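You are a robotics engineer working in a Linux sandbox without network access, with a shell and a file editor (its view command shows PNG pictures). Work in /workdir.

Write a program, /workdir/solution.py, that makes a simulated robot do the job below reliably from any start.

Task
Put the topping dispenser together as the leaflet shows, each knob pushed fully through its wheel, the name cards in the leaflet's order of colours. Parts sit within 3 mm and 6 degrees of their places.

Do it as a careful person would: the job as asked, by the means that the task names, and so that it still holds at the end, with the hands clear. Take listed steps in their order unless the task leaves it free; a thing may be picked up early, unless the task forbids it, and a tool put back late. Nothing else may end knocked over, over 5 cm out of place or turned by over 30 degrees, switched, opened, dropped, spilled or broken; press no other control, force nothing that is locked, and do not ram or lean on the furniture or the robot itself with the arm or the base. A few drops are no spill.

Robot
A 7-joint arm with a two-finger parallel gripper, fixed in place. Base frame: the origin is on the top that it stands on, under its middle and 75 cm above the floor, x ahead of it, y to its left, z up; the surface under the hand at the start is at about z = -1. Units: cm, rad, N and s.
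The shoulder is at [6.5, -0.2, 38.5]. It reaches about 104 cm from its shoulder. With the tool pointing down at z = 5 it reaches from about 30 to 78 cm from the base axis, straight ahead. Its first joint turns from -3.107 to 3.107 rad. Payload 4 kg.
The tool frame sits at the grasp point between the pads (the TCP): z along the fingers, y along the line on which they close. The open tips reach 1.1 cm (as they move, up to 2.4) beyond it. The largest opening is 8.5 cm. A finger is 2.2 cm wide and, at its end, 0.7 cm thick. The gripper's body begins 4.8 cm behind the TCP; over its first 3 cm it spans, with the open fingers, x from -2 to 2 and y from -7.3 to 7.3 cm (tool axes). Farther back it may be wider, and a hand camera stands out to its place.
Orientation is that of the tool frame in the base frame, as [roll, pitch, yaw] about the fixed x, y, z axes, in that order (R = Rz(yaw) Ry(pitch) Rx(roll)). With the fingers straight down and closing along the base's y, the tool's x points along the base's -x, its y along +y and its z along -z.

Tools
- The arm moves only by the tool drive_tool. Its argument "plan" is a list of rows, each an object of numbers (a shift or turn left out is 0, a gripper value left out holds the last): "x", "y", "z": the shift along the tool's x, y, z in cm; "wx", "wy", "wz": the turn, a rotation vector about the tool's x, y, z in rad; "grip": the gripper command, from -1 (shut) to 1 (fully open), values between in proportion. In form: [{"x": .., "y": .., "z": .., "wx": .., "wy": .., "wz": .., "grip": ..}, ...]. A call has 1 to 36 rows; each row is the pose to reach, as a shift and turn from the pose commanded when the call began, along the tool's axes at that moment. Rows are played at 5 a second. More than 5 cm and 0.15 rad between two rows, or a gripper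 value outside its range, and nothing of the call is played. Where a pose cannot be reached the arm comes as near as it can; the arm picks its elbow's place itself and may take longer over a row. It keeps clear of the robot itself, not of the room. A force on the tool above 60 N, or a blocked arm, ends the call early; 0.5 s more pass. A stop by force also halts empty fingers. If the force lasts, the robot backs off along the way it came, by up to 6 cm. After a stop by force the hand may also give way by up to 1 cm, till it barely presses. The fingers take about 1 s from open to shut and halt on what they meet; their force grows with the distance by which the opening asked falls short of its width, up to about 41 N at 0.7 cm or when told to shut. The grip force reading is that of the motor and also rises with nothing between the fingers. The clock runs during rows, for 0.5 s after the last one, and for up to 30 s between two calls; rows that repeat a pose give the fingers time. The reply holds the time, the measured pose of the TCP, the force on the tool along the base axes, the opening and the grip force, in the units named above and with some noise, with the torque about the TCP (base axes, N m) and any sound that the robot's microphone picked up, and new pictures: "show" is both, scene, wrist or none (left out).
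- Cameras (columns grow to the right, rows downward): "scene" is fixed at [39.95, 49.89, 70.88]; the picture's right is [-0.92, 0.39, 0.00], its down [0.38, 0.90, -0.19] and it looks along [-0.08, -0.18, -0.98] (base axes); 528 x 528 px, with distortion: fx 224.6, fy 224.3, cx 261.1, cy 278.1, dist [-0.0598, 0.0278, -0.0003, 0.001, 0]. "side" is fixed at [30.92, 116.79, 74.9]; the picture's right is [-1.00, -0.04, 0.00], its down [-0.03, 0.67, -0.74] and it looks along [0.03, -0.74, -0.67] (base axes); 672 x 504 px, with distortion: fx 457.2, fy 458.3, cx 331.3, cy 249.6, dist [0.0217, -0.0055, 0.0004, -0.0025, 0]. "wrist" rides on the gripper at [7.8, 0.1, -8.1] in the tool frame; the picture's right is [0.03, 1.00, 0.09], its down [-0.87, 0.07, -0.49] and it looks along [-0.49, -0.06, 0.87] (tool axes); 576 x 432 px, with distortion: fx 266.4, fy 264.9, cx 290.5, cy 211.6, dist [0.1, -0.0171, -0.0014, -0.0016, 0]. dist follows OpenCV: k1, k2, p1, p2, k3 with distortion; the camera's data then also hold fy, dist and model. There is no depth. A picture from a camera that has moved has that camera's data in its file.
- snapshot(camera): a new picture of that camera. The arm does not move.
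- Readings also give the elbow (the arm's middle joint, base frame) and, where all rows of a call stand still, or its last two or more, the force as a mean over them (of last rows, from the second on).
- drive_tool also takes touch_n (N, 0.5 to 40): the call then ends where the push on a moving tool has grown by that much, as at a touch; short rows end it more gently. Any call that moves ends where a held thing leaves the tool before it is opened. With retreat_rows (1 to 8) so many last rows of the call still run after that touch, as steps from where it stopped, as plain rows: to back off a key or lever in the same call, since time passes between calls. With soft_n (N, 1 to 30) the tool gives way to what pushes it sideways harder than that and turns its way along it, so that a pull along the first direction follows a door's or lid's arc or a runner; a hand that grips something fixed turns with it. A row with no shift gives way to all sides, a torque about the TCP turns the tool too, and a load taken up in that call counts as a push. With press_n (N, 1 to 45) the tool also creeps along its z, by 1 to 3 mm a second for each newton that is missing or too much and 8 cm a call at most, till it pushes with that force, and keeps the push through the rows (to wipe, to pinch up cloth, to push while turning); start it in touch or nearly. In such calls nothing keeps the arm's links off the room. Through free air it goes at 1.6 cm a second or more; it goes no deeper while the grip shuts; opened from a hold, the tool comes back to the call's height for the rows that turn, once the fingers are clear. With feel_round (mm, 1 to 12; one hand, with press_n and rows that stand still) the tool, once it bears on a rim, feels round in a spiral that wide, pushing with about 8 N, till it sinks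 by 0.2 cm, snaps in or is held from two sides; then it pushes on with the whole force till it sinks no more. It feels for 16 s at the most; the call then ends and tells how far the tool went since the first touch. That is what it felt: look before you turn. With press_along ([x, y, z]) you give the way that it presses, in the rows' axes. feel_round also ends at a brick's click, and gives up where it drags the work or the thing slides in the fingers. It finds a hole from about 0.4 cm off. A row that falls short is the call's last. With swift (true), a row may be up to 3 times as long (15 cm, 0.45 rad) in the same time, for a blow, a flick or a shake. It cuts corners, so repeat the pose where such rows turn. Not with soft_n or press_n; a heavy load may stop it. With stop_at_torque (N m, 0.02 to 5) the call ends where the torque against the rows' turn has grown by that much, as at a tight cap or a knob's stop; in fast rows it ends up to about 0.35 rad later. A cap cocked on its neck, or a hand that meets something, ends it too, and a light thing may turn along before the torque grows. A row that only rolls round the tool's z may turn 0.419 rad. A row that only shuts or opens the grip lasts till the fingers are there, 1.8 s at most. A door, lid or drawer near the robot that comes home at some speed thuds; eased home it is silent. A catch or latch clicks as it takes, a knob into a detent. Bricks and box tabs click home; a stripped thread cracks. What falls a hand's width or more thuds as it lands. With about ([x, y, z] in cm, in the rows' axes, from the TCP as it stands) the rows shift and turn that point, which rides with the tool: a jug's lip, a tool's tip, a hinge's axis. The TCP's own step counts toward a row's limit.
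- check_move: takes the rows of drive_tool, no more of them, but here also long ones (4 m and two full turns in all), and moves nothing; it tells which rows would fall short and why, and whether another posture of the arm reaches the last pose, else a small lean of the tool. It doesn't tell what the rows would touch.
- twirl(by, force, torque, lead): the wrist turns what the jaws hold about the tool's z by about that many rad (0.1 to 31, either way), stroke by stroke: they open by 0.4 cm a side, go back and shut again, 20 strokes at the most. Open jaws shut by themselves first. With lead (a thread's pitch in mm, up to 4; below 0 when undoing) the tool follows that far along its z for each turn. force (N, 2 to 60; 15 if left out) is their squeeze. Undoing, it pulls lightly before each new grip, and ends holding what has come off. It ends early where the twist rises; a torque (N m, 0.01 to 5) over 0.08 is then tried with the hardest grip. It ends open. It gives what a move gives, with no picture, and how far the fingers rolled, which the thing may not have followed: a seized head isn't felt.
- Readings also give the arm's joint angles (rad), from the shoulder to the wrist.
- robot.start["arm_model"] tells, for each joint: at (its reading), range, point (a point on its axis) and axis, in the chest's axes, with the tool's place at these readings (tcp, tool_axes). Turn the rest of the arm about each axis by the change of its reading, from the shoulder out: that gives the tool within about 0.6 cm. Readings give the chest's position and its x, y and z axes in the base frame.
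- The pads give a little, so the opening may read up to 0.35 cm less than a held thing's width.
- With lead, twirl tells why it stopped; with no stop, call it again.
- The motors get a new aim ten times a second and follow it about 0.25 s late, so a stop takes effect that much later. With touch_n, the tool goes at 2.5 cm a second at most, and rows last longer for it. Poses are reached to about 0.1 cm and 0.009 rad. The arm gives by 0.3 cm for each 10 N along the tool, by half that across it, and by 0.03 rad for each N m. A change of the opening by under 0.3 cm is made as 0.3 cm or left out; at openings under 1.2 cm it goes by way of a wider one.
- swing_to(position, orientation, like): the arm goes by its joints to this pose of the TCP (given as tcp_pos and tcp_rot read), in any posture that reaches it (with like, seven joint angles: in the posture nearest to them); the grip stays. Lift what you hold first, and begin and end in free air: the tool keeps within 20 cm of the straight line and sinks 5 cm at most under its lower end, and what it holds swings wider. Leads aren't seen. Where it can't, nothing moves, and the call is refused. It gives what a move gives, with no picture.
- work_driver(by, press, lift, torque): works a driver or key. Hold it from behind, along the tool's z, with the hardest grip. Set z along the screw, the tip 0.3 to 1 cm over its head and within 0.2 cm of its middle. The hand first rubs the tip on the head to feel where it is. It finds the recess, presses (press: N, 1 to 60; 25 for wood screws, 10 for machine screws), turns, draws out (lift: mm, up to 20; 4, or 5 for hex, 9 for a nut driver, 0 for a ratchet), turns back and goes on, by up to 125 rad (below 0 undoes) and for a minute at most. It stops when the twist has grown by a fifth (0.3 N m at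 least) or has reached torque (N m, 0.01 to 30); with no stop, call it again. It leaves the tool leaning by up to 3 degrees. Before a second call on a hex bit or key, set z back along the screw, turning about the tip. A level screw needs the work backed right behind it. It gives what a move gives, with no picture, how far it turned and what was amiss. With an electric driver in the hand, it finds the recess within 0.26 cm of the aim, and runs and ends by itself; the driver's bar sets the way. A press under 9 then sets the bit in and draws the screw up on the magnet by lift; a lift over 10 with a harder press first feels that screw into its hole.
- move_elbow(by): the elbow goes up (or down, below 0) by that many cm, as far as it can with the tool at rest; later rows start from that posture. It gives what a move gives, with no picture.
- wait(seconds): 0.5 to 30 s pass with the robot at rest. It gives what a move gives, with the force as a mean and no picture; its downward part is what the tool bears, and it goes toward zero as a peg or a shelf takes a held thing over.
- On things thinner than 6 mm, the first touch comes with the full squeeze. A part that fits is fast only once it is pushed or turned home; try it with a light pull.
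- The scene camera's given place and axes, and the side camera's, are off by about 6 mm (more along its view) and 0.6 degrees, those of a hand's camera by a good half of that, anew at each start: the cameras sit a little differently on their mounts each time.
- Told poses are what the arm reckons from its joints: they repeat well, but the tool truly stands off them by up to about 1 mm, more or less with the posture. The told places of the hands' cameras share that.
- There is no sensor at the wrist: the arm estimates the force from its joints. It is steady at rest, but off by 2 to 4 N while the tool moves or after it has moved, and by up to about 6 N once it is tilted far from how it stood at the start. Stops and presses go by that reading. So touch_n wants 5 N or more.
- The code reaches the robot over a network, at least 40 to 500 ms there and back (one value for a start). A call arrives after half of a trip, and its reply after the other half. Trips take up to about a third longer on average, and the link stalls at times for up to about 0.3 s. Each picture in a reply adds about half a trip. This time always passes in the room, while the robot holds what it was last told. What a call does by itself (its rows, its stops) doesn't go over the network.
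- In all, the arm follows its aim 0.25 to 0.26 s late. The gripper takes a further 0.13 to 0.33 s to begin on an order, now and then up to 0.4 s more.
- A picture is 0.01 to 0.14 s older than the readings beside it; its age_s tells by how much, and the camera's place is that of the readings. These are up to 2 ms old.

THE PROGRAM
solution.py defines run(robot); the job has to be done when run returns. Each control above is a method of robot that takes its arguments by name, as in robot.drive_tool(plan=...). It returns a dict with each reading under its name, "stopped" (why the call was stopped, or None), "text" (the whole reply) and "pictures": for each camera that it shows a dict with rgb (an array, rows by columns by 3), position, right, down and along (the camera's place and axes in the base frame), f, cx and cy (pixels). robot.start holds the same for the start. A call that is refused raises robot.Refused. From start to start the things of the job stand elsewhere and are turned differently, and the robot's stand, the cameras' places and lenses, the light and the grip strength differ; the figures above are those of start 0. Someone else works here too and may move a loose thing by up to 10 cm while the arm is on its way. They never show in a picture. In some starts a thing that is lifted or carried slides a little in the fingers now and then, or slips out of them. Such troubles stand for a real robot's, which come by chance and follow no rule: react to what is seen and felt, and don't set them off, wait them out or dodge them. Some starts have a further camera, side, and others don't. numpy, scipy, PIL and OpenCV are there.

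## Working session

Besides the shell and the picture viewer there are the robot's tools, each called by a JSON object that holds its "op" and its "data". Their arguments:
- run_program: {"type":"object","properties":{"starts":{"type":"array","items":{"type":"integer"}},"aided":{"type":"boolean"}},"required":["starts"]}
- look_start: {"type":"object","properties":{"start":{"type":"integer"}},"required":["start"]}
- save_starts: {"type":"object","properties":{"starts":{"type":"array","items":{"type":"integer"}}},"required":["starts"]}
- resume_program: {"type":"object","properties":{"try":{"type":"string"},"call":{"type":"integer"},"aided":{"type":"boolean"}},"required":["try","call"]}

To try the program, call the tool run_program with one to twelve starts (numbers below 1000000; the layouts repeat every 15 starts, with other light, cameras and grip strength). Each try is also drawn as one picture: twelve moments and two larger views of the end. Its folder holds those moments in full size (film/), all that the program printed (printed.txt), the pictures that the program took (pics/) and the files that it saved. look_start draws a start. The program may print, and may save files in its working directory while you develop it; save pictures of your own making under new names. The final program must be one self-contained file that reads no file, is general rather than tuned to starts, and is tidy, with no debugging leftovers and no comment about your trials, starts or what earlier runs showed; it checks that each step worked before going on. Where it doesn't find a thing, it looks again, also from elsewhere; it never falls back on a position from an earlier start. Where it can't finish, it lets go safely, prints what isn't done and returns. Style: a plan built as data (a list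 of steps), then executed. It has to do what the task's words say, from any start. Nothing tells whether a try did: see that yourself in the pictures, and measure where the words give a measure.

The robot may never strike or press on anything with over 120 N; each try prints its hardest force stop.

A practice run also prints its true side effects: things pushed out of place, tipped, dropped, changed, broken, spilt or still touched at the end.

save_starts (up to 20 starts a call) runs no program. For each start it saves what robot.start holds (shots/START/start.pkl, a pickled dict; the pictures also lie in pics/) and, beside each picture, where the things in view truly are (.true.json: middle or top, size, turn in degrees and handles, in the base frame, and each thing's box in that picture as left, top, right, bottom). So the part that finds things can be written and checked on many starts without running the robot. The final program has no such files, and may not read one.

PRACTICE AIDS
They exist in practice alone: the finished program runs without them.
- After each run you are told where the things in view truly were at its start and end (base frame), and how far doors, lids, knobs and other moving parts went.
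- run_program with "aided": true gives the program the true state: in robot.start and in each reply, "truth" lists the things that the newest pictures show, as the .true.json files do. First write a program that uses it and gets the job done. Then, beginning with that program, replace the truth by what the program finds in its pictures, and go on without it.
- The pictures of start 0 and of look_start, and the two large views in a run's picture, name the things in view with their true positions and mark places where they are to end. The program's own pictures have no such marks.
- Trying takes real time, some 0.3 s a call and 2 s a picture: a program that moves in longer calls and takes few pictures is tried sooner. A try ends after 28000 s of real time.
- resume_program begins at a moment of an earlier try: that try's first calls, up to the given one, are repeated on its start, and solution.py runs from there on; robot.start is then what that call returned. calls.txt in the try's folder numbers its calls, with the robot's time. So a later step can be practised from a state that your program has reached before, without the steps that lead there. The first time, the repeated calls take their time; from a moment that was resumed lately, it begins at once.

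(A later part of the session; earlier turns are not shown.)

```bash
cd /workdir; cat src/f_kinds.py src/j_choice.py
```

```text
# ----------------------------------------------------------------------------------------------
# How each kind of thing lies, is taken and goes in
# ----------------------------------------------------------------------------------------------

@dataclass(eq=False)
class Grasp:
    pose: np.ndarray  # of the tool, in the thing's frame
    width: float  # on which the fingers close
    opening: float  # with which they come
    cost: float  # 0.5 or more for a grasp that serves only to lay the thing down another way


def pinches(contact, across, width, opening, depth, leans, copies=(np.eye(4),), cost=0.0, aside=0.0):
    """Grasps that close along across on a contact, which then lies depth behind the fingertips, and aside.

    The fingers point down, leaned about the line on which they close by each of the leans (degrees).
    """
    grasps = []
    for lean, side, copy in itertools.product(leans, (1, -1), copies):
        along = rotation(across * lean * DEG) @ -Z
        pose = frame(contact - (tip_reach(width) - depth) * along, np.c_[np.cross(side * across, along), side * across, along])
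        grasps.append(Grasp(copy @ pose @ shift(-aside), width, opening, cost))
    return grasps


def pokes(contact, leans):
    """Tool poses at which the edge of the shut fingertips, leading along y, touches a contact."""
    edge = np.array([1.1, 0, tip_reach(0) - 0.45])
    return [frame(contact) @ turn(X, lean * DEG) @ turn(Z, math.pi / 2) @ POINTING_DOWN @ frame(-edge) @ side
            for lean in leans for side in turns(Z, 2)]


def lying(shape, *attitudes):
    """Each attitude, raised so that the shape rests on z = 0."""
    return [moved(attitude, -Z * apply(attitude, shape.corners)[:, 2].min()) for attitude in attitudes]


def both(first, second):
    return [a @ b for a in first for b in second]


def card_grasps():
    """A card is taken by its edges, upright or off the table, or where these can't be reached, by its faces."""
    def depth(lean):
        """With it the fingers just clear the table that the card lies on."""
        sine, cosine = abs(math.sin(lean * DEG)), math.cos(lean * DEG)
        return (0.08 - max(0.65 * sine, 1.1 * sine - 0.45 * cosine)) / cosine

    faces = both(turns(Z, 2), [shift(z=1.7) @ turn(X, math.pi / 2)])
    grasps = pinches(2.75 * Z, X, 5.6, 6.4, 0.7, range(-60, 61, 5))
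    for lean, height in ((35, 1.05), (45, 1.55), (55, 1.9)):
        grasps += pinches(height * Z, X, 5.6, 6.4, depth(90 - lean), (-lean, lean), cost=0.4)
    for lean, off in itertools.product((0, 25, -25), (0, 0.9, -0.9)):
        for contact, across, width in ((off * Y, X, 5.6), (2 * off * X, Y, 3.4)):
            grasps += pinches(contact, across, width, width + 0.8, depth(lean), [lean], faces, cost=0.5 + abs(off))
    return grasps + pinches(2.9 * Z, Y, 0.4, 2.0, 0.5, (-20, 0, 20), cost=1.0)


@dataclass(eq=False)
class Kind:
    name: str
    shape: Shape
    hull: Shape  # what others keep clear of
    yaws: range  # degrees at which a search tries it
    rests: list = field(default_factory=lambda: [np.eye(4)])  # how it can lie on the table; the usual way first
    sign: Shape = None  # what a search looks for, if not all of it
    lookalikes: list = field(default_factory=lambda: [np.eye(4)])  # turns that a search doesn't tell apart
    twins: list = field(default_factory=lambda: [np.eye(4)])  # turns that leave it as it is
    glances: int = 2  # in how many views a search tries each spot
    wobble: float = 0.3  # degrees by which it may lie off level
    margin: float = 0.4
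    grasps: list = ()
    squeeze: float = 1.0  # cm by which the opening asked falls short of its width
    count: int = 3
    host: "Kind" = None
    seat: tuple = (0, 0, 0)  # its place in the host's frame
    way_in: tuple = (0, 0, 0)  # from where it is let go to where it is just free of the host
    short: tuple = (0, 0, 0)  # from its place to where it is let go; the rest is a push
    play: float = 0.1  # its room to each side as it goes in
    standoff: float = 0.5  # the least distance from the host at which it doesn't hide it
    twist: float = 0.0  # by how much it is turned to and fro about its y axis as it goes in
    pushes: list = ()  # tool poses at which the shut fingers touch it for that push
    last_grasps: list = ()  # grasps that leave the fingers room to drive it the rest of the way
    slack: float = math.inf  # how far it may slide out of the fingers and still be put in

    @property
    def outward(self):
        """The axis of its seat along which it comes out."""
        return unit(np.array(self.way_in, float)).round()


def nearest_twin(kind, pose, goal):
    return min(kind.twins, key=lambda twin: apart(pose @ twin, goal)[1])


def make_kinds():
    quarter, half = math.pi / 2, math.pi
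    every_lean, some_leans, upright = range(-180, 180, 15), range(-45, 46, 15), np.eye(4)
    stand = Kind("stand", stand_shape(), Shape([box(17, 4.6, (0, STAND_TOP)), box(17, (-7.2, 0), (6.2, RAIL_TOP)),
                                                box(17, (-7.2, 0), (0, 0.4))]), range(0, 360, 8),
                 lookalikes=[shift(k * PITCH) for k in (0, -1, 1)], margin=0.15, count=1)
    tray = Kind("tray", tray_shape(), tray_shape(), range(0, 360, 10), margin=0.0,
                lookalikes=[upright, shift(y=-11.2) @ turn(Z, half)], count=1)
    leaflet = Kind("leaflet", leaflet_shape(), Shape([prism([(0, 0), (15, 26.3), (20, 26.3), (20, 0)], 0, 20.7)], 2),
                   range(0, 360, 8), sign=leaflet_shape((0, 20.7), (0, 9.5)), glances=3, margin=1.0, count=1)

    catcher = Kind("crumb catcher", catcher_shape(), Shape([box(14.85, 5.6, (0, 1.6))]), range(0, 180, 6),
                   twins=turns(Z, 2), grasps=pinches(-5.45 * Y + 1.15 * Z, Y, 0.3, 2.4, 0.6, [0, -20, 20], turns(Z, 2)),
                   count=1, host=stand, seat=(0, -2.55, STAND_FLOOR), short=(0, -4.5, 0.2), way_in=(0, -5.7, 1.3),
                   pushes=pokes((0, -5.6, 0.7), [10, 17]), slack=0.5)

    shape = chute_shape()
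    walls = mirrored([box((2.5, 2.8), 2.8, (SPIGOT, CHUTE_TOP))], X) + mirrored([box(2.5, (2, 2.8), (SPIGOT, 6.3)),
                                                                               box(2.5, (2.5, 2.8), (6.3, CHUTE_TOP))], Y)
    faces = both(turns(Z, 4), [shift(z=4.1) @ turn(Y, quarter)])
    chute = Kind("chute", shape, Shape(walls + [box(2.1, 1.6, (0, SPIGOT))]), range(0, 360, 15),
                 lying(shape, upright, turn(X, quarter), turn(Y, quarter), turn(X, half)),
                 lookalikes=turns(Z, 4)[:2], twins=turns(Z, 2),
                 grasps=pinches(4.5 * Z, X, 5.6, 7.2, 1.2, every_lean, turns(Z, 4)[:2])
                 + pinches(2.2 * Z, Y, 5.6, 6.6, 0.6, some_leans, faces, cost=0.5)
                 + pinches(2.65 * Z, X, 5.0, 6.0, 0.45, [0], faces, cost=1.5)
                 + pinches(0.6 * Z, Y, 3.2, 4.4, 0.4, (150, 180, 210), cost=0.5)
                 + pinches(2.65 * X + 6 * Z, X, 0.3, 2.0, 0.8, [0], turns(Z, 2), cost=1.0),
                 host=stand, seat=(0, 0, STAND_TOP - SPIGOT), way_in=(0, 0, SPIGOT))

    shape = wheel_shape()
    wheel = Kind("wheel", shape, Shape([prism(polygon(2.3, 6), 1, 1.85), box(0.8, 2.4, 0.8)]), range(0, 180, 20),
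                 lying(shape, upright, turn(X, quarter)), lookalikes=turns(Z, 12)[:6],
                 twins=both(turns(Z, 2), turns(Y, 6)),
                 grasps=pinches(1.95 * Z, X, 2.45, 4.0, 0.9, (-10, 0, 10), turns(Y, 6))
                 + pinches(1.95 * Z, X, 2.45, 4.0, 0.75, (-30, -20, 20, 30), turns(Y, 6))
                 + pinches(0 * Z, Y, 4.8, 6.4, 0.9, every_lean, cost=0.5)
                 + pinches(0 * Z, X, 4.6, 6.2, 0.9, every_lean, turns(Y, 3), cost=1.0),
                 host=chute, seat=(0, 0, AXLE_HEIGHT), way_in=(0, 0, 3.6))

    shape = knob_shape()
    knob = Kind("knob", shape, Shape([prism(polygon(1.7, 8), 1, (-4.35, -2.4)), box(0.5, (-2.4, KNOB_TIP), 0.5)]),
                range(0, 360, 12), lying(shape, turn(X, -11 * DEG), upright, turn(X, quarter)), twins=turns(Y, 6),
                lookalikes=[shift(y=KNOB_HEAD) @ turn(Z, k * 14 * DEG) @ shift(y=-KNOB_HEAD) for k in range(-3, 4)],
                wobble=2.5, margin=0.2,
                grasps=pinches(KNOB_HEAD * Y, Y, 1.95, 3.1, 1.1, [0], turns(Y, 36), aside=1.86)
                + pinches(KNOB_HEAD * Y, X, 3.3, 4.9, 0.5, some_leans, turns(Y, 12), cost=1.0),
                host=chute, seat=(0, -2.8 - KNOB_SHOULDER, AXLE_HEIGHT), short=(0, -0.8, 0), way_in=(0, -4.9, 0),
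                twist=22 * DEG, slack=0.9,
                last_grasps=pinches(KNOB_HEAD * Y + 1.3 * Z, Y, 1.95, 3.1, 0.53, [0], turns(Y, 36)))

    shape = hopper_shape()
    hopper = Kind("hopper", shape, Shape([box(3.25, 3.25, (0, 2)), box(4.3, 4.3, (2, HOPPER_TOP))]), range(0, 360, 15),
                  lying(shape, upright, turn(X, quarter), turn(X, half)), twins=turns(Z, 4), glances=3, margin=0.3,
                  grasps=pinches(-4.15 * Y + 10 * Z, Y, 0.3, 2.6, 1.5, range(-50, 51, 10), turns(Z, 4))
                  + pinches(0 * Z, X, 6.5, 8.0, 0.75, range(90, 271, 15), turns(Z, 4)[:2], cost=1.0),
                  host=chute, seat=(0, 0, CHUTE_TOP - COLLAR_DEPTH), way_in=(0, 0, COLLAR_DEPTH), standoff=3.0)

    shape = lid_shape()
    lid = Kind("lid", shape, Shape([box(4.4, 4.4, (0, 1.3)), box(1.2, 1.2, (1.3, 3.3))]), range(0, 360, 15),
               lying(shape, upright, turn(X, half - 24 * DEG)), twins=turns(Z, 4),
               grasps=pinches(2.7 * Z, X, 2.4, 4.4, 0.85, range(-56, 57, 8), turns(Z, 36)[:18]),
               host=hopper, seat=(0, 0, HOPPER_TOP - LIP), way_in=(0, 0, LIP))

    cards, hull = {}, Shape([box(2.8, 0.2, (0, 1.5)), box(2.1, 0.2, (0, 3.4))], 0.2)
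    for colour, rgb in CARD_COLOURS.items():
        shape = card_shape(rgb)
        cards[colour] = Kind(colour + " card", shape, hull, range(0, 360, 12), lying(shape, turn(X, quarter), upright),
                             twins=turns(Z, 2), margin=0.1, grasps=card_grasps(), squeeze=0.3, count=1,
                             host=stand, seat=(0, SLOT_Y, RAIL_TOP - 1.2), way_in=(0, 0, 1.2), play=0.07)
    return stand, tray, leaflet, catcher, chute, wheel, knob, hopper, lid, cards


STAND, TRAY, LEAFLET, CATCHER, CHUTE, WHEEL, KNOB, HOPPER, LID, CARDS = make_kinds()
STACK, BAYS = (CHUTE, WHEEL, KNOB, HOPPER, LID), (-1, 0, 1)
BEFORE_STAND = Shape([box(17, (-14, -7), (0, 1))])
DOORSTEP = Kind("room to work in", BEFORE_STAND, BEFORE_STAND, range(0))
ROBOT_PIECES = [prism(polygon(11, 12), 2, (-2, 7)), box((-10, 12.5), (-12.5, 21.7), (7, 11)),
                prism(polygon(5.2, 8) + SHOULDER[:2], 2, (11, 33)), prism(polygon(3.5, 8) + (-4.5, 17.2), 2, (11, 90))]
ROBOT = Kind("robot", Shape([Piece(piece.corners, finish=VAGUE) for piece in ROBOT_PIECES]), Shape(ROBOT_PIECES, 2),
             range(0), margin=0.8)

# ----------------------------------------------------------------------------------------------
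# Choosing a part, a grasp and a way round to put it
# ----------------------------------------------------------------------------------------------

HOVER, LIFT, STANDOFF = 7.0, 2.5, 3.0
TO_FINGERTIPS = turn(Y, -33 * DEG)  # from the tool's z to the camera's line of sight to them


@dataclass(eq=False)
class Target:
    pose: np.ndarray  # where a part is let go
    way_out: np.ndarray  # from there to where it is just free
    final: bool = True  # False on the table
    twist: float = 0.0

    def offset(self, standoff):
        return self.way_out + standoff * unit(self.way_out)

    def barred(self, kind, room):
        """Whether a part of a kind would run into something on its way in."""
        return any(room.gap(moved(self.pose, share * self.offset(STANDOFF)), kind.hull) < 0.1 for share in (0, 0.5, 1))

    def tools(self, grasp, share):
        """The tool's pose there; with a twist, the two at a share of it."""
        if not self.twist:
            return [self.pose @ grasp]
        return [self.pose @ turn(Y, side * share * self.twist) @ grasp for side in (-1, 1)]

    def effort(self, grasp):
        """How awkward a grasp is there. Part of the twist will do, at a cost."""
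        return min(cost + max(effort(tool, self.offset(STANDOFF)) for tool in self.tools(grasp, share))
                   for share, cost in ((1, 0), (0.55, 5))[:1 + bool(self.twist)])


@dataclass
class Transfer:
    part: Part
    grasp: Grasp
    target: Target
    twin: np.ndarray
    cost: float

    def stations(self):
        """Where the hand takes the part and where it lets go: its pose, its way from there and its opening."""
        return [(self.part.place @ self.grasp.pose, LIFT * Z, self.grasp.opening)] + [
            (tool, self.target.offset(STANDOFF), release_opening(self.grasp.width))
            for tool in self.target.tools(self.twin @ self.grasp.pose, 0.55)]

    def meets(self, other):
        """Whether the hand or the part would run into another part."""
        room = Room([other], -math.inf)
        return self.target.barred(self.part.kind, room) or any(crowding(*at, room) == math.inf for at in self.stations())


def backed(tool, cm=HOVER):
    return tool @ shift(z=-cm)


def release_opening(width):
    return max(width + 0.7, 1.3)


def effort(tool, offset):
    """How awkward it is to be at a pose, to back off from it and to move from it by an offset."""
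    if tilt(tool) > 62 * DEG:
        return math.inf
    grazing = max(tilt(tool @ TO_FINGERTIPS) - 50 * DEG, 0)
    return (3 * tilt(tool) ** 2 + 6 * grazing ** 2
            + max(strain(joints_for(pose)) for pose in (tool, backed(tool), moved(tool, offset))))


def crowding(tool, offset, opening, room):
    """How near the hand comes to things meanwhile."""
    gap = 0.8
    for pose in (tool, *(backed(tool, cm) for cm in (1, 2.5, 4.5, HOVER)), moved(tool, offset / 2), moved(tool, offset)):
        gap = room.hand_gap(pose, opening, gap)
        if gap < 0.08:
            return math.inf
    return 2 * (0.8 - gap) ** 2


class Chooser:
    """Weighs the ways to move one of some like parts."""

    def __init__(self, bench, parts, grasps=None):
        self.bench, self.parts, self.kind = bench, parts, parts[0].kind
        self.rooms, self.crowdings = {part: bench.room(part) for part in parts}, {}
        self.takes = [(grasp, part, effort(part.place @ grasp.pose, LIFT * Z))
                      for grasp in grasps or self.kind.grasps for part in parts]
        self.takes = [take for take in self.takes if take[2] < math.inf]

    def crowding(self, part, tool, offset, opening):
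        key = part, (tool.round(3) + 0.0).tobytes(), opening
        if key not in self.crowdings:
            self.crowdings[key] = crowding(tool, offset, opening, self.rooms[part])
        return self.crowdings[key]

    def options(self, target):
        for grasp, takes in itertools.groupby(self.takes, key=lambda take: take[0]):
            if grasp.cost < 0.5 or not target.final:
                puts = [(twin, target.effort(twin @ grasp.pose)) for twin in self.kind.twins]
                for (_, part, take), (twin, put) in itertools.product(takes, puts):
                    if put < math.inf:
                        turning = 0.5 * apart(part.place, target.pose @ twin)[1]
                        yield Transfer(part, grasp, target, twin, grasp.cost + take + put + turning)

    def transfer(self, target):
        """The easiest way to bring a part to a target in one grasp, or None."""
        bars = [part for part in self.bench.strays() if target.barred(self.kind, Room([part], -math.inf))]
        best, least = None, math.inf
        for option in sorted(self.options(target), key=lambda option: option.cost):
            if option.cost < least and all(bar is option.part for bar in bars):
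                take, *puts = option.stations()
                option.cost += self.crowding(option.part, *take)
                if option.cost < least:
                    option.cost += (max(self.crowding(option.part, *put) for put in puts)
                                    + 0.03 * np.abs(joints_for(take[0]) - joints_for(puts[0][0])).max())
                if option.cost < least:
                    best, least = option, option.cost
        return best

    def unblock(self, target):
        """A way to lay aside another part that is in the way of a transfer to a target, or None."""
        strays = self.bench.strays()
        wanted = Chooser(self.bench.without(strays), self.parts).transfer(target)
        for stray in strays if wanted else ():
            if stray is not wanted.part and wanted.meets(stray):
                transfer = Chooser(self.bench, [stray]).detour(lambda laid: not wanted.meets(laid), stray.kind.rests[:1])
                if transfer:
                    return transfer
        return None

    def detour(self, suits, rests):
        """A way to lay a part on the table so that it suits, or else on a face from which it can be turned so."""
        second_best = None
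        for rest in rests:
            for stop in itertools.islice(table_places(self.bench, self.parts[0], rest), 80):
                transfer = self.transfer(stop)
                if transfer and suits(Part(self.kind, stop.pose)):
                    return transfer
                if rest is not rests[0]:
                    second_best = second_best or transfer
        return second_best


def table_places(bench, part, attitude):
    """Free places on the table for a part in an attitude: near, handy and roomy ones first, and well spread."""
    def dislike(spot):
        return (0.3 * math.dist(spot, middle) + abs(math.hypot(*spot[:2]) - 52)
                - 3 * min(cdist([spot[:2]], taken).min(), 12))

    kind, middle = part.kind, part.middle
    parts = bench.parts + [Part(DOORSTEP, bench.stand.pose)]
    taken = np.vstack([bench.foreign] + [apply(part.place, part.kind.hull.skin) for part in parts])[:, :2]
    room, attitude, spots = Room(parts, -math.inf), lying(kind.shape, attitude)[0], sorted(bench.spots, key=dislike)
    attitude = moved(attitude, -apply(attitude, kind.shape.middle) * (1, 1, 0))
    while spots:
        for yaw in (0, 45, -45, 90, -90, 135, -135, 180):
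            pose = frame(spots[0]) @ turn(Z, heading(bench.stand.pose) + yaw * DEG) @ attitude
            if room.gap(pose, kind.hull) > 1 and kind.hull.distance(apply(inverse(pose), bench.foreign)).min() > 3:
                yield Target(pose, 0.3 * Z, final=False)
        spots = [spot for spot in spots if math.dist(spot, spots[0]) > 7]
```

```bash
cd /workdir; cat src/e_arm.py; cat dev/harness.py; cat dev/drv.py; cat dev/ln.sh
```

```text
# ----------------------------------------------------------------------------------------------
# The arm
# ----------------------------------------------------------------------------------------------

SHOULDER = np.array([6.0, 0.0, 38.5])
UPPER_ARM, FOREARM, WRIST_TO_TCP = 42.1, 31.4, 30.95
FULL_OPENING = 8.5
POINTING_DOWN = turn(X, math.pi)


class Trouble(Exception):
    """Something didn't go as planned: at a spot, or else at the hand."""

    def __init__(self, what, spot=None):
        super().__init__(what)
        self.spot = spot


def clamp(value, low, high):
    return max(low, min(value, high))


def joints_for(pose):
    """The joint angles for a tool pose, whatever their ranges.

    The elbow is up, but where the wrist is nearly straight it leans sideways with the tool.
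    """
    out = pose[:3, 3] - WRIST_TO_TCP * pose[:3, 2] - SHOULDER
    stretch = np.linalg.norm(out)
    elbow = math.acos(clamp((stretch ** 2 - UPPER_ARM ** 2 - FOREARM ** 2) / (2 * UPPER_ARM * FOREARM), -1, 1))
    rise = math.atan2(FOREARM * math.sin(elbow), UPPER_ARM + FOREARM * math.cos(elbow))
    line = rotation(Z * math.atan2(out[1], out[0])) @ rotation(Y * math.acos(out[2] / stretch))
    down, aside, ahead = pose[:3, 2] @ line
    straightness = clamp((0.55 + elbow - rise - math.atan2(down, ahead)) / 0.35, 0, 1)
    upper = line @ rotation(Z * straightness * clamp(math.atan2(aside, down), -0.5, 0.5)) @ rotation(-Y * rise)
    wrist = rotation(-Y * elbow) @ upper.T @ pose[:3, :3] * (-1, -1, 1)
    return np.r_[ball_angles(upper, math.atan2(out[1], out[0])), elbow, ball_angles(wrist, 0)] * (1, 1, -1, 1, -1, 1, -1)


def ball_angles(axes, near):
    """The turns about z, y and z that make up a rotation, with the first of them nearest to an angle."""
    first = near + wrapped(math.atan2(axes[1, 2], axes[0, 2]) - near, math.pi)
    rest = rotation(-Z * first) @ axes
    return first, math.atan2(rest[0, 2], rest[2, 2]), math.atan2(rest[1, 0], rest[1, 1])


def forearm_pose(joints):
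    base, lift, twist, elbow = joints[:4]
    return frame(SHOULDER) @ turn(Z, base) @ turn(Y, lift) @ turn(Z, -twist) @ shift(z=UPPER_ARM) @ turn(Y, elbow)


def pose_for(joints):
    roll, bend, spin = joints[4:]
    return (forearm_pose(joints) @ shift(z=FOREARM) @ turn(Z, -roll) @ turn(Y, bend) @ turn(Z, math.pi - spin)
            @ shift(z=WRIST_TO_TCP))


def strain(joints):
    """How near a posture is to the ends of the joints' ranges; infinite beyond them."""
    base, lift, twist, elbow, roll, bend, spin = joints
    if not (abs(base) < 2.7 and abs(twist) < 1.1 and 0.25 < elbow < 2.49 and abs(roll) < (1.5 if bend > 0.2 else 0.4)
            and bend < 1.97 and abs(spin) < 2.93 and UPPER_ARM * math.sin(lift) + FOREARM * math.sin(lift + elbow) > 14):
        return math.inf
    return (max(abs(spin) - 2.4, 0) * 2 + max(0.5 - elbow, 0) * 2 + max(elbow - 2.35, 0) * 4
            + max(bend - 1.75, 0) * 3 + abs(twist))


def steps_between(pose, goal, longest):
    """Poses along the straight way to a goal, no further apart than a row may be."""
    step = difference(pose, goal)
    count = math.ceil(max(np.linalg.norm(step[:3]) / longest, np.linalg.norm(step[3:]) / 0.14, 1))
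    return [nudged(pose, step * (k + 1) / count) for k in range(count)]


def nearest_on(way, pose):
    """The pose on a way that is nearest to a pose."""
    weights, feet = np.array([1, 1, 1, 100, 100, 100]), []
    for start, end in zip(way, way[1:]):
        step = difference(start, end)
        share = difference(start, pose) @ (weights * step) / (step @ (weights * step) + 1e-9)
        feet.append(nudged(start, clamp(share, 0, 1) * step))
    return min(feet, key=lambda foot: difference(foot, pose) ** 2 @ weights, default=pose)


def sweep(start, joints, goal, count=None):
    """Pairs of a pose and its joint angles along the way to a goal on which all joints move evenly."""
    change, error = joints_for(goal) - joints, difference(pose_for(joints), start)
    count = count or math.ceil(np.abs(change) @ (14, 14, 10, 10, 6, 6, 3) + 0.01)
    return [(nudged(pose_for(joints + share * change), (1 - share) * error), joints + share * change)
            for share in np.linspace(0, 1, count + 1)[1:]]


class Arm:
    def __init__(self, robot):
        self.robot, self.grip, self.holding = robot, 1.0, False
        self.note(robot.start)

    def note(self, reply, way=()):
        """Takes in a reply. The aim is the pose last commanded: the way's end, or where on it the tool stopped."""
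        self.pose = frame(reply["tcp_pos"], Rotation.from_euler("xyz", reply["tcp_rot"]).as_matrix())
        self.opening, self.joints = reply["gripper_width"], np.array(reply["joint angles"])
        self.stopped, self.reply = reply["stopped"], reply
        self.aim = self.pose if not way else nearest_on(way, self.pose) if self.stopped else way[-1]
        if "out of reach" in reply["text"] or apart(self.aim, self.pose)[0] > 1.5:
            self.aim = self.pose
        if self.holding and self.opening < (self.grip + 1) / 2 * FULL_OPENING + 0.1:
            self.holding = False
            raise Trouble("it slipped out of the fingers")

    def sync(self):
        """In free air the tool is at its aim: corrects an aim that was misjudged at a stop."""
        if apart(self.aim, self.pose)[0] > 0.12:
            self.aim = self.pose

    def follow(self, way, longest=4.5, rest=0, **options):
        """Drives through the poses of a way and rests for some rows. False if it was stopped."""
        poses = [self.aim]
        for goal in way:
            poses += steps_between(poses[-1], goal, longest)
        poses = poses[1:] + poses[-1:] * rest
        while poses:
            rows = [difference(self.aim, pose) for pose in poses[:36]]
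            rows = list(itertools.takewhile(lambda row: np.linalg.norm(row[3:]) < 2.9, rows))
            plan = [dict(zip(("x", "y", "z", "wx", "wy", "wz"), map(float, row)), grip=self.grip) for row in rows]
            try:
                self.note(self.robot.drive_tool(plan=plan, **options), [self.aim, *poses[:len(rows)]])
            except self.robot.Refused as refusal:
                raise Trouble(f"a move was refused ({refusal})") from refusal
            (cm, rad), poses = apart(self.pose, poses[len(rows) - 1]), poses[len(rows):]
            if self.stopped or cm > 1.5 or rad > 0.1:
                return False
            poses = steps_between(self.aim, poses[0], longest) + poses[1:] if poses else []
        return True

    def set_opening(self, cm):
        self.grip, self.holding = float(clamp(2 * cm / FULL_OPENING - 1, -1, 1)), False
        self.note(self.robot.drive_tool(plan=[dict(grip=self.grip)] * 2), [self.aim] * 2)

    def close_on(self, width, squeeze):
        self.set_opening(width - squeeze)
        self.holding = max(width - squeeze, width - 0.6, 0) + 0.1 < self.opening < width + 0.3

    def swing(self, goal):
        """Goes to a pose with all joints moving evenly. False if it was stopped."""
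        count = math.ceil(abs(joints_for(goal)[0] - self.joints[0]) / 1.2 + 0.01)
        for pose, joints in sweep(self.pose, self.joints, goal, count):
            try:
                reply = self.robot.swing_to(position=pose[:3, 3].tolist(), like=joints.tolist(),
                                            orientation=Rotation.from_matrix(pose[:3, :3]).as_euler("xyz").tolist())
                self.note(reply, [pose])
            except self.robot.Refused:
                self.follow([between for between, _ in sweep(self.pose, self.joints, pose)])
            if self.stopped or apart(self.pose, pose)[0] > 1.5:
                return False
        return True

    def cross(self, way):
        """Goes to the end of a way, in the usual posture. What is held is carried gently. False if it was stopped."""
        if self.holding and not self.follow(way, 3.5, rest=1) and self.stopped:
            return False
        return self.swing(way[-1])
from lib import *
import lib,traceback,time
R=None
def ORDER(k): return BAYS[::-1] if k in (HOPPER,LID) else BAYS
def fmt(d): return ' '.join(f'{x:.2f}' for x in d[:3])+' / '+' '.join(f'{x/DEG:.1f}' for x in d[3:])
def name(t): return getattr(getattr(t,'kind',None),'name',type(t).__name__)
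def save_state(h,tag,**extra):
    B=h.bench
    pickle.dump(dict(parts=[(p.kind.name,p.pose,p.bay,p.on is not None) for p in B.parts],table=B.table,spots=B.spots,foreign=B.foreign,cam=h.camera.pose,mount=h.mount,grip=h.arm.grip,
        reply={k:v for k,v in h.arm.reply.items() if k!='pictures'},held=h.held and (h.held.kind.name,h.held.pose),**extra),open(f'mine/{tag}.pkl','wb'))
def load_state(f,robot=None):
    S=pickle.load(open(f,'rb')); B=Bench(); B.parts=[Part(KINDS[n],p) for n,p,_,_ in S['parts']]; B.table=S['table']; B.spots=S.get('spots',[]); B.foreign=S.get('foreign',B.foreign)
    B.stand=(B.of(STAND)+[None])[0]
    for p,(_,_,bay,on) in zip(B.parts,S['parts']): p.bay=bay; p.on=B.stand if on else None
    h=Hand.__new__(Hand); h.bench=B; h.camera=Camera(); h.camera.pose=S['cam']; h.mount=S['mount']; h.held=S['held'] and Part(KINDS[S['held'][0]],S['held'][1])
    h.arm=Arm.__new__(Arm); h.arm.robot=robot; h.arm.grip=S['grip']; h.arm.holding=False; h.arm.note(dict(S['reply'],stopped=None))
    h.arm.holding=bool(h.held)
    return h,S
def instrument(r):
    def wrap(cls,m,after):
        f=getattr(cls,m)
        def g(self,*a,**k):
            post=after(self,*a)
            try: out=f(self,*a,**k)
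            except Trouble as t:
                if not getattr(t,'said',0):
                    r.say('TROUBLE in',m,str(t)); t.said=1
                if m=='advance': print(f'[{r.n}] {a[0]}: {t}')
                raise
            if callable(post): post(out)
            return out
        setattr(cls,m,g)
    def keep():
        if os.path.exists(f'mine/{r.n:03d}.png'): save_state(r.hand,f'{r.n:03d}')
    def held(s,v,*a):
        p=s.hand.held.pose
        return lambda o:(r.say('  held',o and round(o,2),fmt(difference(inverse(s.hand.held.pose),inverse(p)))),keep())
    def stand(s,v):
        a=s.bench.stand.pose
        return lambda o:(r.say('  stand',round(o,2),fmt(difference(a,s.bench.stand.pose))),keep())
    def host(s,v,step):
        h=s.bench.host(step.kind,step.bay); b=h.pose
        if h is not s.bench.stand: return lambda o:(r.say('  host',round(o,2),fmt(difference(b,h.pose))),keep())
    def settle(s,part,views,*a):
        p=part.pose
        if part not in s.parts: return lambda o:setattr(part,'merit',o)
        return lambda o:(r.say('  settle',part.kind.name,round(o,2),fmt(difference(p,part.pose))),keep())
    wrap(Fitter,'see_held',held); wrap(Fitter,'see_host',host); wrap(Fitter,'see_stand',stand); wrap(Bench,'settle',settle)
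    wrap(Fitter,'measure',lambda s,step,p,*a:lambda o:(r.say('  measure',step,round(o,2),fmt(s.bench.off_seat(p))),keep()))
    wrap(Fitter,'grip',lambda s,p,g:r.say(' take',p.kind.name,p.place[:3,3].round(1),'tilt',round(tilt(p.place@g.pose)/DEG),'w',g.width))
    def ins(s,step,twin,*a):
        tool=s.tool_for(step,twin); r.say(' insert tilt',round(tilt(tool)/DEG),tool[:3,3].round(2)); seat=s.bench.seat(step.kind,step.bay); n=r.n
        return lambda o:r.say(' inserted',step,'probes',(r.n-n+2)//4,((s.arm.pose[:3,3]-tool[:3,3])@seat[:3,:3]).round(2))
    wrap(Fitter,'insert',ins); wrap(Fitter,'lay_down',lambda s,p:r.say(' lay_down',p[:3,3].round(1)))
    def drive(s,step,twin,*a):
        r.drive=(s.bench.seat(KNOB,step.bay),twin@inverse(s.hand.held.pose),[]); r.say(' drive tilt',round(tilt(s.arm.pose)/DEG))
        return lambda o:r.say(' driven',*r.drive[2])
    def stroke(s,step):
        seat,grasp,L=r.drive; arm=s.arm; d=[difference(seat,p@inverse(grasp)) for p in (arm.pose,arm.aim)]; f=np.array(arm.reply['force'])@seat[:3,:3]
        def post(o):
            L.append(f'{o[0]:.{1+(o[0]<0.7)}f}/{o[1]:.0f}/{o[2]:.0f}'); r.say(f'    push arm {d[0][1]:.2f} short {o[0]:.2f} lean {o[1]:.1f} kink {o[2]:.1f} dip {-d[1][3]/DEG:.1f} F {-f[1]:.0f} give {d[1][1]-d[0][1]:.2f} Fz {f[2]:.0f} w {arm.opening:.2f} head',apply(s.hand.held.pose,KNOB_HEAD*Y)[::2].round(2)); keep()
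        return post
    wrap(Fitter,'drive',drive); wrap(Fitter,'see_knob_and_chute',stroke)
    wrap(Fitter,'see_wheel',lambda s,*a:lambda o:s.hand.held and r.say(f'  wheel {o[0]:.2f} {o[1]/DEG:.0f}'))
    wrap(Bench,'search',lambda s,k,*a:lambda o:(len(a)<3 or a[2]) and r.say(' search',k.name,[(p.middle.round(0).tolist(),np.round(getattr(p,'merit',0),2).tolist()) for p in o],f'cpu {time.process_time():.0f}'))
    wrap(Bench,'leads',lambda s,k,v,*a:lambda o:(r.say(' leads',k.name,len(v),[(round(float(m),2),p.middle.round(1).tolist()) for m,p in o[:3]],f'cpu {time.process_time():.0f}'),keep()))
    wrap(Survey,'accept',lambda s,p:lambda o:(r.say(' accept',p.kind.name,p.middle.round(1),'up',p.pose[2,:3].round(2)),keep()))
    for c,m in ((Hand,'go'),(Hand,'look_at'),(Fitter,'advance'),(Fitter,'put_aside')): wrap(c,m,lambda *a:None)
    wrap(Survey,'look_again',lambda s,p:(r.say(' look_again',p.round(1)),save_state(s.hand,f'again{r.n}',n=r.n,colours=r.colours)))
    wrap(Survey,'read_colours',lambda s:lambda o:(setattr(r,'colours',o),r.say(o)))
    def step(s,st):
        k=r.k=r.__dict__.get('k',-1)+1; r.say('STEP',k,st,time.strftime('%H:%M:%S')); save_state(s.hand,f'step{k}',colours=r.colours,n=r.n)
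    wrap(Job,'carry_out',step); wrap(Job,'finish',lambda s:(r.say('FINISH'),save_state(s.hand,'step99',colours=r.colours,n=r.n)))
    wrap(Hand,'look',lambda s:lambda o:(setattr(r,'hand',s),keep()))
def job_from(h):
    j=Job.__new__(Job); j.bench,j.hand,j.survey,j.fitter=h.bench,h,Survey(h),Fitter(h); return j
def scene_at(run,n):
    """the view of call n, with the state after its fits"""
    d,R=records(run); h,S=load_state(f'{d}/mine/{n:03d}.pkl'); p=picture(d,R,n)
    v=View(p,h.camera,[Body(finger_shape(round(h.arm.opening,1)),told_pose(p)@inverse(h.mount))]); v.n=n
    if h.held: h.held.on=v.riders[0]
    return h,v
def show(run,ns,cols=3,sc=0.9,out='a.png',zoom=1,raw=False):
    ims=[]
    for n in ns:
        r=run
        if isinstance(n,tuple): r,n=n
        h,v=scene_at(r,n); P=h.bench.parts+[h.held]*bool(h.held)
        im=overlay(v,[] if raw else [p for p in P if p.kind not in (ROBOT,LEAFLET)],P,sc=zoom,crop=False)
        if zoom>1:
            c=np.int32(v.project(apply(v.riders[0].pose,(0,0,4)))*zoom); x,y=np.clip(c-(288,216),0,np.array(im.shape[1::-1])-(576,432)); im=np.ascontiguousarray(im[y:y+432,x:x+576])
        cv2.putText(im,f'{r} {n}',(5,20),0,0.6,(255,0,255),2); ims.append(im)
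    mont(ims,cols,sc,out)
def crops(run,ns,box,sc=2,cols=3,out='a.png',gamma=0.8):
    d,R=records(run); ims=[]
    for n in ns:
        im=np.ascontiguousarray(picture(d,R,n)['rgb'][box[1]:box[3],box[0]:box[2]]); im=cv2.resize(im,None,fx=sc,fy=sc,interpolation=cv2.INTER_CUBIC); im=(255*(im/255.)**gamma).astype(np.uint8); cv2.putText(im,f'{n}',(5,20),0,0.6,(255,0,255),2); ims.append(im)
    mont(ims,cols,1,out)
def wire(v,pieces,pose=np.eye(4),im=None,col=(255,0,255),gamma=0.6):
    if im is None: im=np.ascontiguousarray((255*(v.rgb/255.)**gamma).astype(np.uint8))
    for pc in pieces:
        for a,b in pc.edges():
            q=v.project(apply(pose,np.linspace(a,b,40))); ok=v.shows(q,-50)
            for i in range(39):
                if ok[i] and ok[i+1]: cv2.line(im,tuple(np.int32(q[i]+.5)),tuple(np.int32(q[i+1]+.5)),col,1)
    return im
import glob,re,sys
for a in sys.argv[1:]:
  for d in sorted(glob.glob(f'/workdir/runs/{a}*')):
    P=[]
    for l in open(d+'/log.txt'):
        if 'drive tilt' in l: P=[]; n=l.split()[0][1:]; tl=l.split()[-1]
        m=re.search(r'push arm (\S+) short (\S+) lean (\S+) kink (\S+) dip (\S+) F (\S+) give (\S+) Fz (\S+) w (\S+) head \[ *(\S+) +(\S+?) *\]',l)
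        if m: P.append([float(x) for x in m.groups()])
        if (' driven' in l or 'TROUBLE in drive' in l):
            e='SLIP' if 'TROUBLE' in l else ''
            if P: print(d[-2:],n,'n',len(P),f'sh {P[0][1]:.1f}>{P[-1][1]:.2f} lean<{max(p[2] for p in P):.0f},{P[-1][2]:.0f} dip<{max(p[4] for p in P):.0f} F<{max(p[5] for p in P):.0f} Fz<{max(p[7] for p in P):.0f} x {P[0][9]:.2f}>{P[-1][9]:.2f} z {P[0][10]:.2f}>{P[-1][10]:.2f}',e)
            else: print(d[-2:],n,e)
            P=[]
#!/bin/bash
# ln.sh run from to  (call numbers)
awk -v a="$2" -v b="$3" '{n=substr($1,2)+0} n>=a && n<=b' /workdir/runs/$1/log.txt | if [ -z "$ALL" ]; then grep -v "swing_to.*[0-9] *$" | awk '!/drive_tool/ || /touch_n|press_n|soft_n|stopped|left/'; else cat; fi | sed "s/{'position.*} //; s/the force on the tool changed by as much.*/TOUCH/; s/drive_tool//; s/{'touch_n': \([0-9]*\)}/t\1/; s/-0\.00/0/g; s/0\.00/0/g; s/-0\.0 /0 /g; s/ 0\.0 / 0 /g; s/ [0-9]*s\]//; s/  */ /g" | cut -c1-${W:-150}
```

```bash
cd /workdir; diff /tmp/src_bak10/k_job.py src/k_job.py | grep '^<' ; diff /tmp/src_bak10/f_kinds.py src/f_kinds.py | grep '^<'; sed -n 1,60p src/c_parts.py
```

```text
< PROBES = [(0, 0), (0, 0), (1, 0), (-1, 0), (0, 1), (0, -1), (1.5, 1), (-1.5, -1), (1.5, -1), (-1.5, 1)]
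<                 return self.drive_home(step, twin)
<     def drive_home(self, step, twin):
<         """Pushes a knob through its tight holes, turning it to and fro so that a light push is enough.
<         The arm's give tells the push. The knob has to bear down meanwhile, or it would tip the chute, and the hand
<         dips by as much as the knob then yields between the pads. At the end it leans away, to keep off the chute.
<         def tool(depth, angle, dip=0.0, down=0.05):
<             return strain(joints_for(tool(-1, angle))) < math.inf and room.hand_gap(tool(-1, angle), arm.opening) > 0
<         short, give, dip, extra, lean, stalls = -reached(), 0.0, 1.0, 0.0, 0.0, 0
<             gives = np.linspace(give, min(give + 0.35 * (lean < 5), 0.6 + 0.02 * stalls), len(strokes))
<             dips = np.linspace(dip, np.interp(short, (0.2, 0.33, 0.9, 2.2), (-2, 3 + extra, 3 + extra, 4.5 + extra)), len(strokes))
<             arm.follow([tool(depth + give, angle, dip, 0.05 + 0.45 * give + clamp(0.1 * (lean - 1.5), 0, 0.25))
<                         for give, angle, dip in zip(gives, np.interp(strokes, (-1, 0, 1), (ends[0], 0, ends[1])), dips)], rest=1)
<             extra = clamp(extra + 0.5 * (kink - 2.5), 0, 5)
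<             if short < -0.05 or short < 0.12 + 0.02 * stalls and gain < 0.1 and give > 0.4:
<             if gain < 0.05:
<                 stalls += 1
<                 give *= bool(stalls % 3)
<         self.line_up_wheel(step, functools.partial(tool, reached() + 0.1, dip=dip), ends)
<     def line_up_wheel(self, step, tool, ends):
<         for _ in range(4):
<         """Takes hold of a knob that is part way in, and drives it further."""
<         bench, target, spin = self.bench, self.target(step), self.bench.off_seat(knob)[4]
<         x, y, z = apply(inverse(knob.place) @ target.pose, KNOB_SHOULDER * Y)
<         knob.pose, short = knob.pose @ shift(x, 0, z) @ turn(Y, -spin), y - KNOB_SHOULDER
<         transfer = Chooser(bench.without([bench.host(KNOB, step.bay)]), [knob]).transfer(target)
<         if transfer is None or math.hypot(x, z) > 0.5 or y > KNOB_TIP - 0.3:
<         self.arm.follow([target.pose @ shift(y=-short) @ transfer.twin @ inverse(knob.pose)], 0.2, rest=1)
<         self.drive_home(step, transfer.twin)
< def pinches(contact, across, width, opening, depth, leans, copies=(np.eye(4),), cost=0.0):
<     """Grasps that close along across on a contact, which then lies depth behind the fingertips.
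<         grasps.append(Grasp(copy @ pose, width, opening, cost))
<                 grasps=pinches(KNOB_HEAD * Y + 1.3 * Z, Y, 1.95, 3.1, 0.5, [0], turns(Y, 36))
<                 host=chute, seat=(0, -2.8 - KNOB_SHOULDER, AXLE_HEIGHT), way_in=(0, -5.7, 0), twist=22 * DEG,
<                 slack=0.17)

# ----------------------------------------------------------------------------------------------
# The things of the job. Each stands on z = 0 of its own frame, or has its axis along y.
# In the stand's frame the origin is under the middle hole and the front is towards -y.
# ----------------------------------------------------------------------------------------------

TABLE, TINT = np.array([0.66, 0.78, 0.68]), np.array([0.38, 0.49, 0.48])
BLACK, DARK, GREY = (0.07, 0.07, 0.07), (0.29, 0.29, 0.31), (0.73, 0.76, 0.75)
STEEL, WHITE, GLASS = (0.82, 0.82, 0.85), (0.9, 0.89, 0.88), (0.56, 0.65, 0.7)
RED, BLUE = (0.75, 0.2, 0.15), (0.42, 0.57, 0.75)
CARD_COLOURS = {"orange": (0.9, 0.55, 0.25), "purple": (0.6, 0.3, 0.75), "teal": (0.25, 0.65, 0.65)}

PITCH, STAND_FLOOR, STAND_TOP, RAIL_TOP, SLOT_Y = 10.5, 0.55, 8.6, 7.78, -6.39
CHUTE_TOP, SPIGOT, AXLE_HEIGHT = 6.6, 1.6, 5.1
HOPPER_TOP, COLLAR_DEPTH, LIP = 11.5, 0.7, 0.8
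KNOB_TIP, KNOB_SHOULDER, KNOB_HEAD = 4.35, -1.35, -3.38
CARD_NAME = np.array([[(x, 0, z) for x in np.linspace(-2.2, 2.2, 30)] for z in (2.0, 2.15, 2.3)])
LEAFLET_PAGE = shift(z=0.48) @ turn(X, 60 * DEG)
LEAFLET_STRIPS = [(4.9, 2.05, 0), (10.5, 2.05, 0), (16.2, 2.05, 0)]


def stand_shape():
    def strip(y, z, half_gap, *look):
        return mirrored([box((PITCH + half_gap, 17), y, z, *look), box((half_gap, PITCH - half_gap), y, z, *look)], X)

    top, rail, slot, inside = (7.76, STAND_TOP), (6.3, RAIL_TOP), (SLOT_Y - 0.26, SLOT_Y + 0.26), (STAND_FLOOR, 7.76)
    return Shape([box(17, (-7.12, 4.57), (0.08, STAND_FLOOR), BLACK), box(15.2, (3.2, 4.57), inside, DARK)]
                 + mirrored([box((15.2, 17), (-5.45, 4.57), inside, DARK)], X)
                 + [box(17, (1.7, 4.57), top, DARK), box(17, (-4.49, -1.7), top, DARK)] + strip(1.7, top, 2.2, DARK)
                 + [box(17, (-7.12, slot[0]), rail, STEEL, SHINY), box(17, (slot[1], -4.49), rail, STEEL, SHINY),
                    box(17, slot, (6.3, 6.4), BLACK)] + strip(slot, rail, 2.88, STEEL, SHINY)
                 + [box(15.1, (-4.4, 3.1), (4.4, 4.5), (0.12, 0.12, 0.12), VAGUE)], 0.5)


def catcher_shape():
    sides = [box(14.2, (5.3, 5.6), (0, 1.6), WHITE), box((14.55, 14.85), 4.95, (0, 1.6), WHITE)]
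    return Shape([prism(rounded(14.8, 5.55, 0.8), 2, (0, 0.25), WHITE)] + mirrored(sides[:1], Y)
                 + mirrored(sides[1:], X), 0.6)


def chute_shape():
    walls = (SPIGOT, CHUTE_TOP)
    cheek = prism([(2.42, 3), (2.42, 6.3), (1.5, 6.3), (0.86, 5.4), (0.86, 3)], 1, (2.0, 2.5), GREY)
    hole = prism(polygon(0.56, 12) + (0, AXLE_HEIGHT), 1, (2.8, 2.81), DARK)
    return Shape(mirrored([box((2.5, 2.8), 2.8, walls, GREY)], X) + mirrored([cheek], X, Y)
                 + mirrored([box(2.5, (2.5, 2.8), walls, GREY), box(0.86, (2.0, 2.5), (3, 4.24), GREY), hole], Y)
                 + [box(2.5, 2.5, (SPIGOT, 1.9), GREY), box(2.5, 2.5, (1.9, 2), (0.28, 0.29, 0.28)),
                    box(1.7, 1.2, (2, 2.01), BLACK), prism(rounded(2.1, 1.6, 0.5), 2, (0.01, SPIGOT), GREY),
                    prism(rounded(2.1, 1.6, 0.5), 2, (0, 0.01), DARK)], 0.3, gloom=0.75)


def wheel_shape():
    return Shape([prism(polygon(0.84, 12), 1, 2.4, RED), prism(polygon(0.52, 6), 1, 2.41, BLACK)]
                 + turned([box((0.7, 2.3), 1.85, 0.11, RED)], Y, 6), 0.3)


def knob_shape():
    shaft = [(polygon(0.5, 6), KNOB_SHOULDER), (polygon(0.5, 6), KNOB_TIP - 0.7), (polygon(0.23, 6), KNOB_TIP)]
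    return Shape([prism(polygon(1.62, 24), 1, (-4.35, -2.4), (0.17, 0.17, 0.17)), loft(1, shaft, STEEL, SHINY),
                  prism(polygon(0.68, 12), 1, (-2.4, KNOB_SHOULDER), (0.17, 0.17, 0.17))], 0.2)
```

```bash
cd /workdir; python dev/drv.py 044 | cut -c1-120; echo; python dev/drv.py 042 | cut -c1-120
```

```text
38 246 n 16 sh 5.1>0.84 lean<2,2 dip<2 F<6 Fz<3 x 1.88>1.84 z 1.32>1.06 
38 295 n 12 sh 0.9>0.31 lean<2,2 dip<6 F<12 Fz<5 x -0.06>-0.14 z 3.19>3.32 
38 338 n 3 sh 0.4>-0.14 lean<-3,-3 dip<1 F<2 Fz<4 x -0.03>-0.03 z 3.16>3.16 
38 363 n 4 sh 0.3>-0.03 lean<0,0 dip<2 F<7 Fz<4 x 0.07>0.10 z 3.30>3.32 
38 395 n 22 sh 5.0>0.98 lean<6,6 dip<6 F<7 Fz<6 x 1.91>1.69 z 1.29>0.57 
38 457 n 8 sh 1.0>-0.04 lean<1,0 dip<2 F<7 Fz<4 x -0.05>-0.02 z 3.27>3.38 
38 505 n 28 sh 5.2>0.97 lean<10,3 dip<8 F<9 Fz<10 x 1.90>2.11 z 1.10>-0.35 
45 272 n 17 sh 5.1>0.95 lean<2,2 dip<4 F<8 Fz<6 x 1.87>1.76 z 1.28>0.92 
45 323 n 14 sh 1.0>0.40 lean<2,1 dip<3 F<14 Fz<8 x 0.03>-0.03 z 3.10>3.14 
45 372 n 4 sh 0.3>0.03 lean<1,1 dip<2 F<8 Fz<5 x 0.01>0.04 z 3.19>3.27 
45 411 n 18 sh 5.1>1.04 lean<6,6 dip<7 F<8 Fz<10 x 1.86>1.60 z 1.26>0.79 
45 463 n 7 sh 1.1>0.07 lean<0,0 dip<2 F<8 Fz<4 x -0.05>-0.12 z 3.12>3.19 
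45 505 n 31 sh 5.2>1.02 lean<10,4 dip<8 F<8 Fz<9 x 1.99>2.23 z 1.08>-0.36 
46 282 n 18 sh 5.1>0.97 lean<2,1 dip<1 F<10 Fz<8 x 1.83>1.75 z 1.55>1.52 
46 337 SLIP
46 372 n 6 sh 1.0>0.09 lean<1,1 dip<2 F<12 Fz<4 x 0.00>0.04 z 3.14>3.30 
46 412 n 25 sh 5.2>1.00 lean<3,1 dip<1 F<11 Fz<6 x 1.96>2.13 z 1.08>0.85 
46 514 n 7 sh 1.0>0.10 lean<0,0 dip<2 F<11 Fz<7 x 0.03>-0.07 z 3.21>3.19 
50 254 n 11 sh 5.1>5.07 lean<2,1 dip<1 F<13 Fz<7 x 1.80>1.68 z 1.39>1.60 
51 1096 n 19 sh 5.2>1.00 lean<2,1 dip<1 F<9 Fz<5 x 1.88>1.82 z 1.33>1.53 
51 1225 SLIP
51 1290 n 7 sh 1.0>0.06 lean<1,1 dip<2 F<10 Fz<5 x -0.05>0.06 z 3.18>3.18 
51 1335 n 19 sh 5.2>1.04 lean<3,3 dip<5 F<11 Fz<9 x 1.95>2.04 z 1.17>0.75 
51 1395 n 7 sh 0.9>0.06 lean<2,2 dip<2 F<10 Fz<4 x -0.06>0.04 z 3.17>3.21 
52 219 n 16 sh 5.0>1.02 lean<2,2 dip<2 F<7 Fz<4 x 1.97>1.80 z 1.18>1.08 
52 268 n 10 sh 1.0>0.03 lean<2,1 dip<6 F<11 Fz<5 x 0.01>0.03 z 3.19>3.35 
52 321 n 17 sh 5.1>1.05 lean<3,3 dip<2 F<8 Fz<6 x 1.85>1.93 z 1.19>0.79 
52 373 n 8 sh 1.1>0.01 lean<1,0 dip<2 F<9 Fz<5 x 0.04>-0.02 z 3.23>3.40 
52 419 n 15 sh 5.2>0.87 lean<2,1 dip<1 F<7 Fz<3 x 1.88>1.78 z 1.16>1.24 
52 468 n 6 sh 0.8>0.05 lean<1,1 dip<2 F<8 Fz<5 x -0.03>0.01 z 3.07>3.12 
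53 223 n 18 sh 5.1>0.81 lean<2,2 dip<2 F<8 Fz<4 x 1.82>1.66 z 1.33>0.86 
53 277 n 6 sh 0.8>0.05 lean<1,1 dip<2 F<9 Fz<3 x -0.06>-0.06 z 3.18>3.24 
53 339 n 18 sh 5.1>1.03 lean<5,5 dip<6 F<7 Fz<6 x 1.87>1.67 z 1.41>0.87 
53 392 n 6 sh 1.0>0.07 lean<1,1 dip<2 F<7 Fz<5 x -0.04>-0.03 z 3.14>3.15 
53 430 n 21 sh 5.2>0.97 lean<7,7 dip<8 F<9 Fz<10 x 1.82>1.62 z 1.41>0.55 
53 492 n 7 sh 0.9>0.04 lean<1,1 dip<2 F<8 Fz<7 x 0.00>-0.06 z 3.09>3.02 
54 528 n 15 sh 5.1>1.01 lean<4,4 dip<8 F<9 Fz<10 x 1.92>1.60 z 1.19>0.81 
54 577 n 17 sh 1.0>0.19 lean<3,2 dip<2 F<13 Fz<13 x 0.04>-0.33 z 3.16>2.97 
54 637 n 18 sh 5.2>0.85 lean<6,6 dip<8 F<9 Fz<9 x 1.93>1.56 z 1.22>0.76 
54 693 n 6 sh 0.9>0.08 lean<0,0 dip<2 F<9 Fz<7 x -0.11>-0.29 z 3.11>3.00 
54 730 n 32 sh 5.2>1.05 lean<11,9 dip<8 F<8 Fz<7 x 1.80>1.72 z 1.15>-0.03 
54 813 n 1 sh 1.2>1.16 lean<0,0 dip<2 F<4 Fz<4 x -0.00>-0.00 z 3.14>3.14 SLIP
54 853 n 7 sh 1.0>0.07 lean<1,1 dip<2 F<7 Fz<5 x 0.03>0.09 z 3.10>3.08 
55 236 n 18 sh 5.1>1.04 lean<5,5 dip<5 F<6 Fz<5 x 1.84>1.71 z 1.23>0.67 
55 289 n 7 sh 1.1>0.07 lean<1,1 dip<2 F<8 Fz<3 x 0.03>0.08 z 3.15>3.10 
55 330 n 17 sh 5.1>0.80 lean<3,3 dip<2 F<7 Fz<5 x 1.92>1.68 z 1.27>0.78 
55 382 n 4 sh 0.9>0.34 lean<1,1 dip<2 F<8 Fz<4 x 0.03>0.02 z 3.19>3.15 SLIP
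55 424 n 4 sh 0.3>0.08 lean<1,1 dip<2 F<5 Fz<5 x 0.04>0.12 z 3.13>3.09 
55 460 n 17 sh 5.1>0.98 lean<5,5 dip<8 F<10 Fz<11 x 1.82>1.70 z 1.24>0.63 
55 512 n 7 sh 1.1>0.08 lean<0,0 dip<2 F<7 Fz<5 x -0.01>0.04 z 3.13>3.04 

41 215 
41 292 
41 371 
42 544 
42 632 
42 702 
45 271 
45 347 
45 421 SLIP
45 509 
46 216 
46 292 
49 243 
49 315 
49 386 
50 372 
50 419 
50 419 SLIP
50 625 
50 692 
51 634 
51 722 
51 806 
52 279 SLIP
52 371 
52 479 
52 602 SLIP
```

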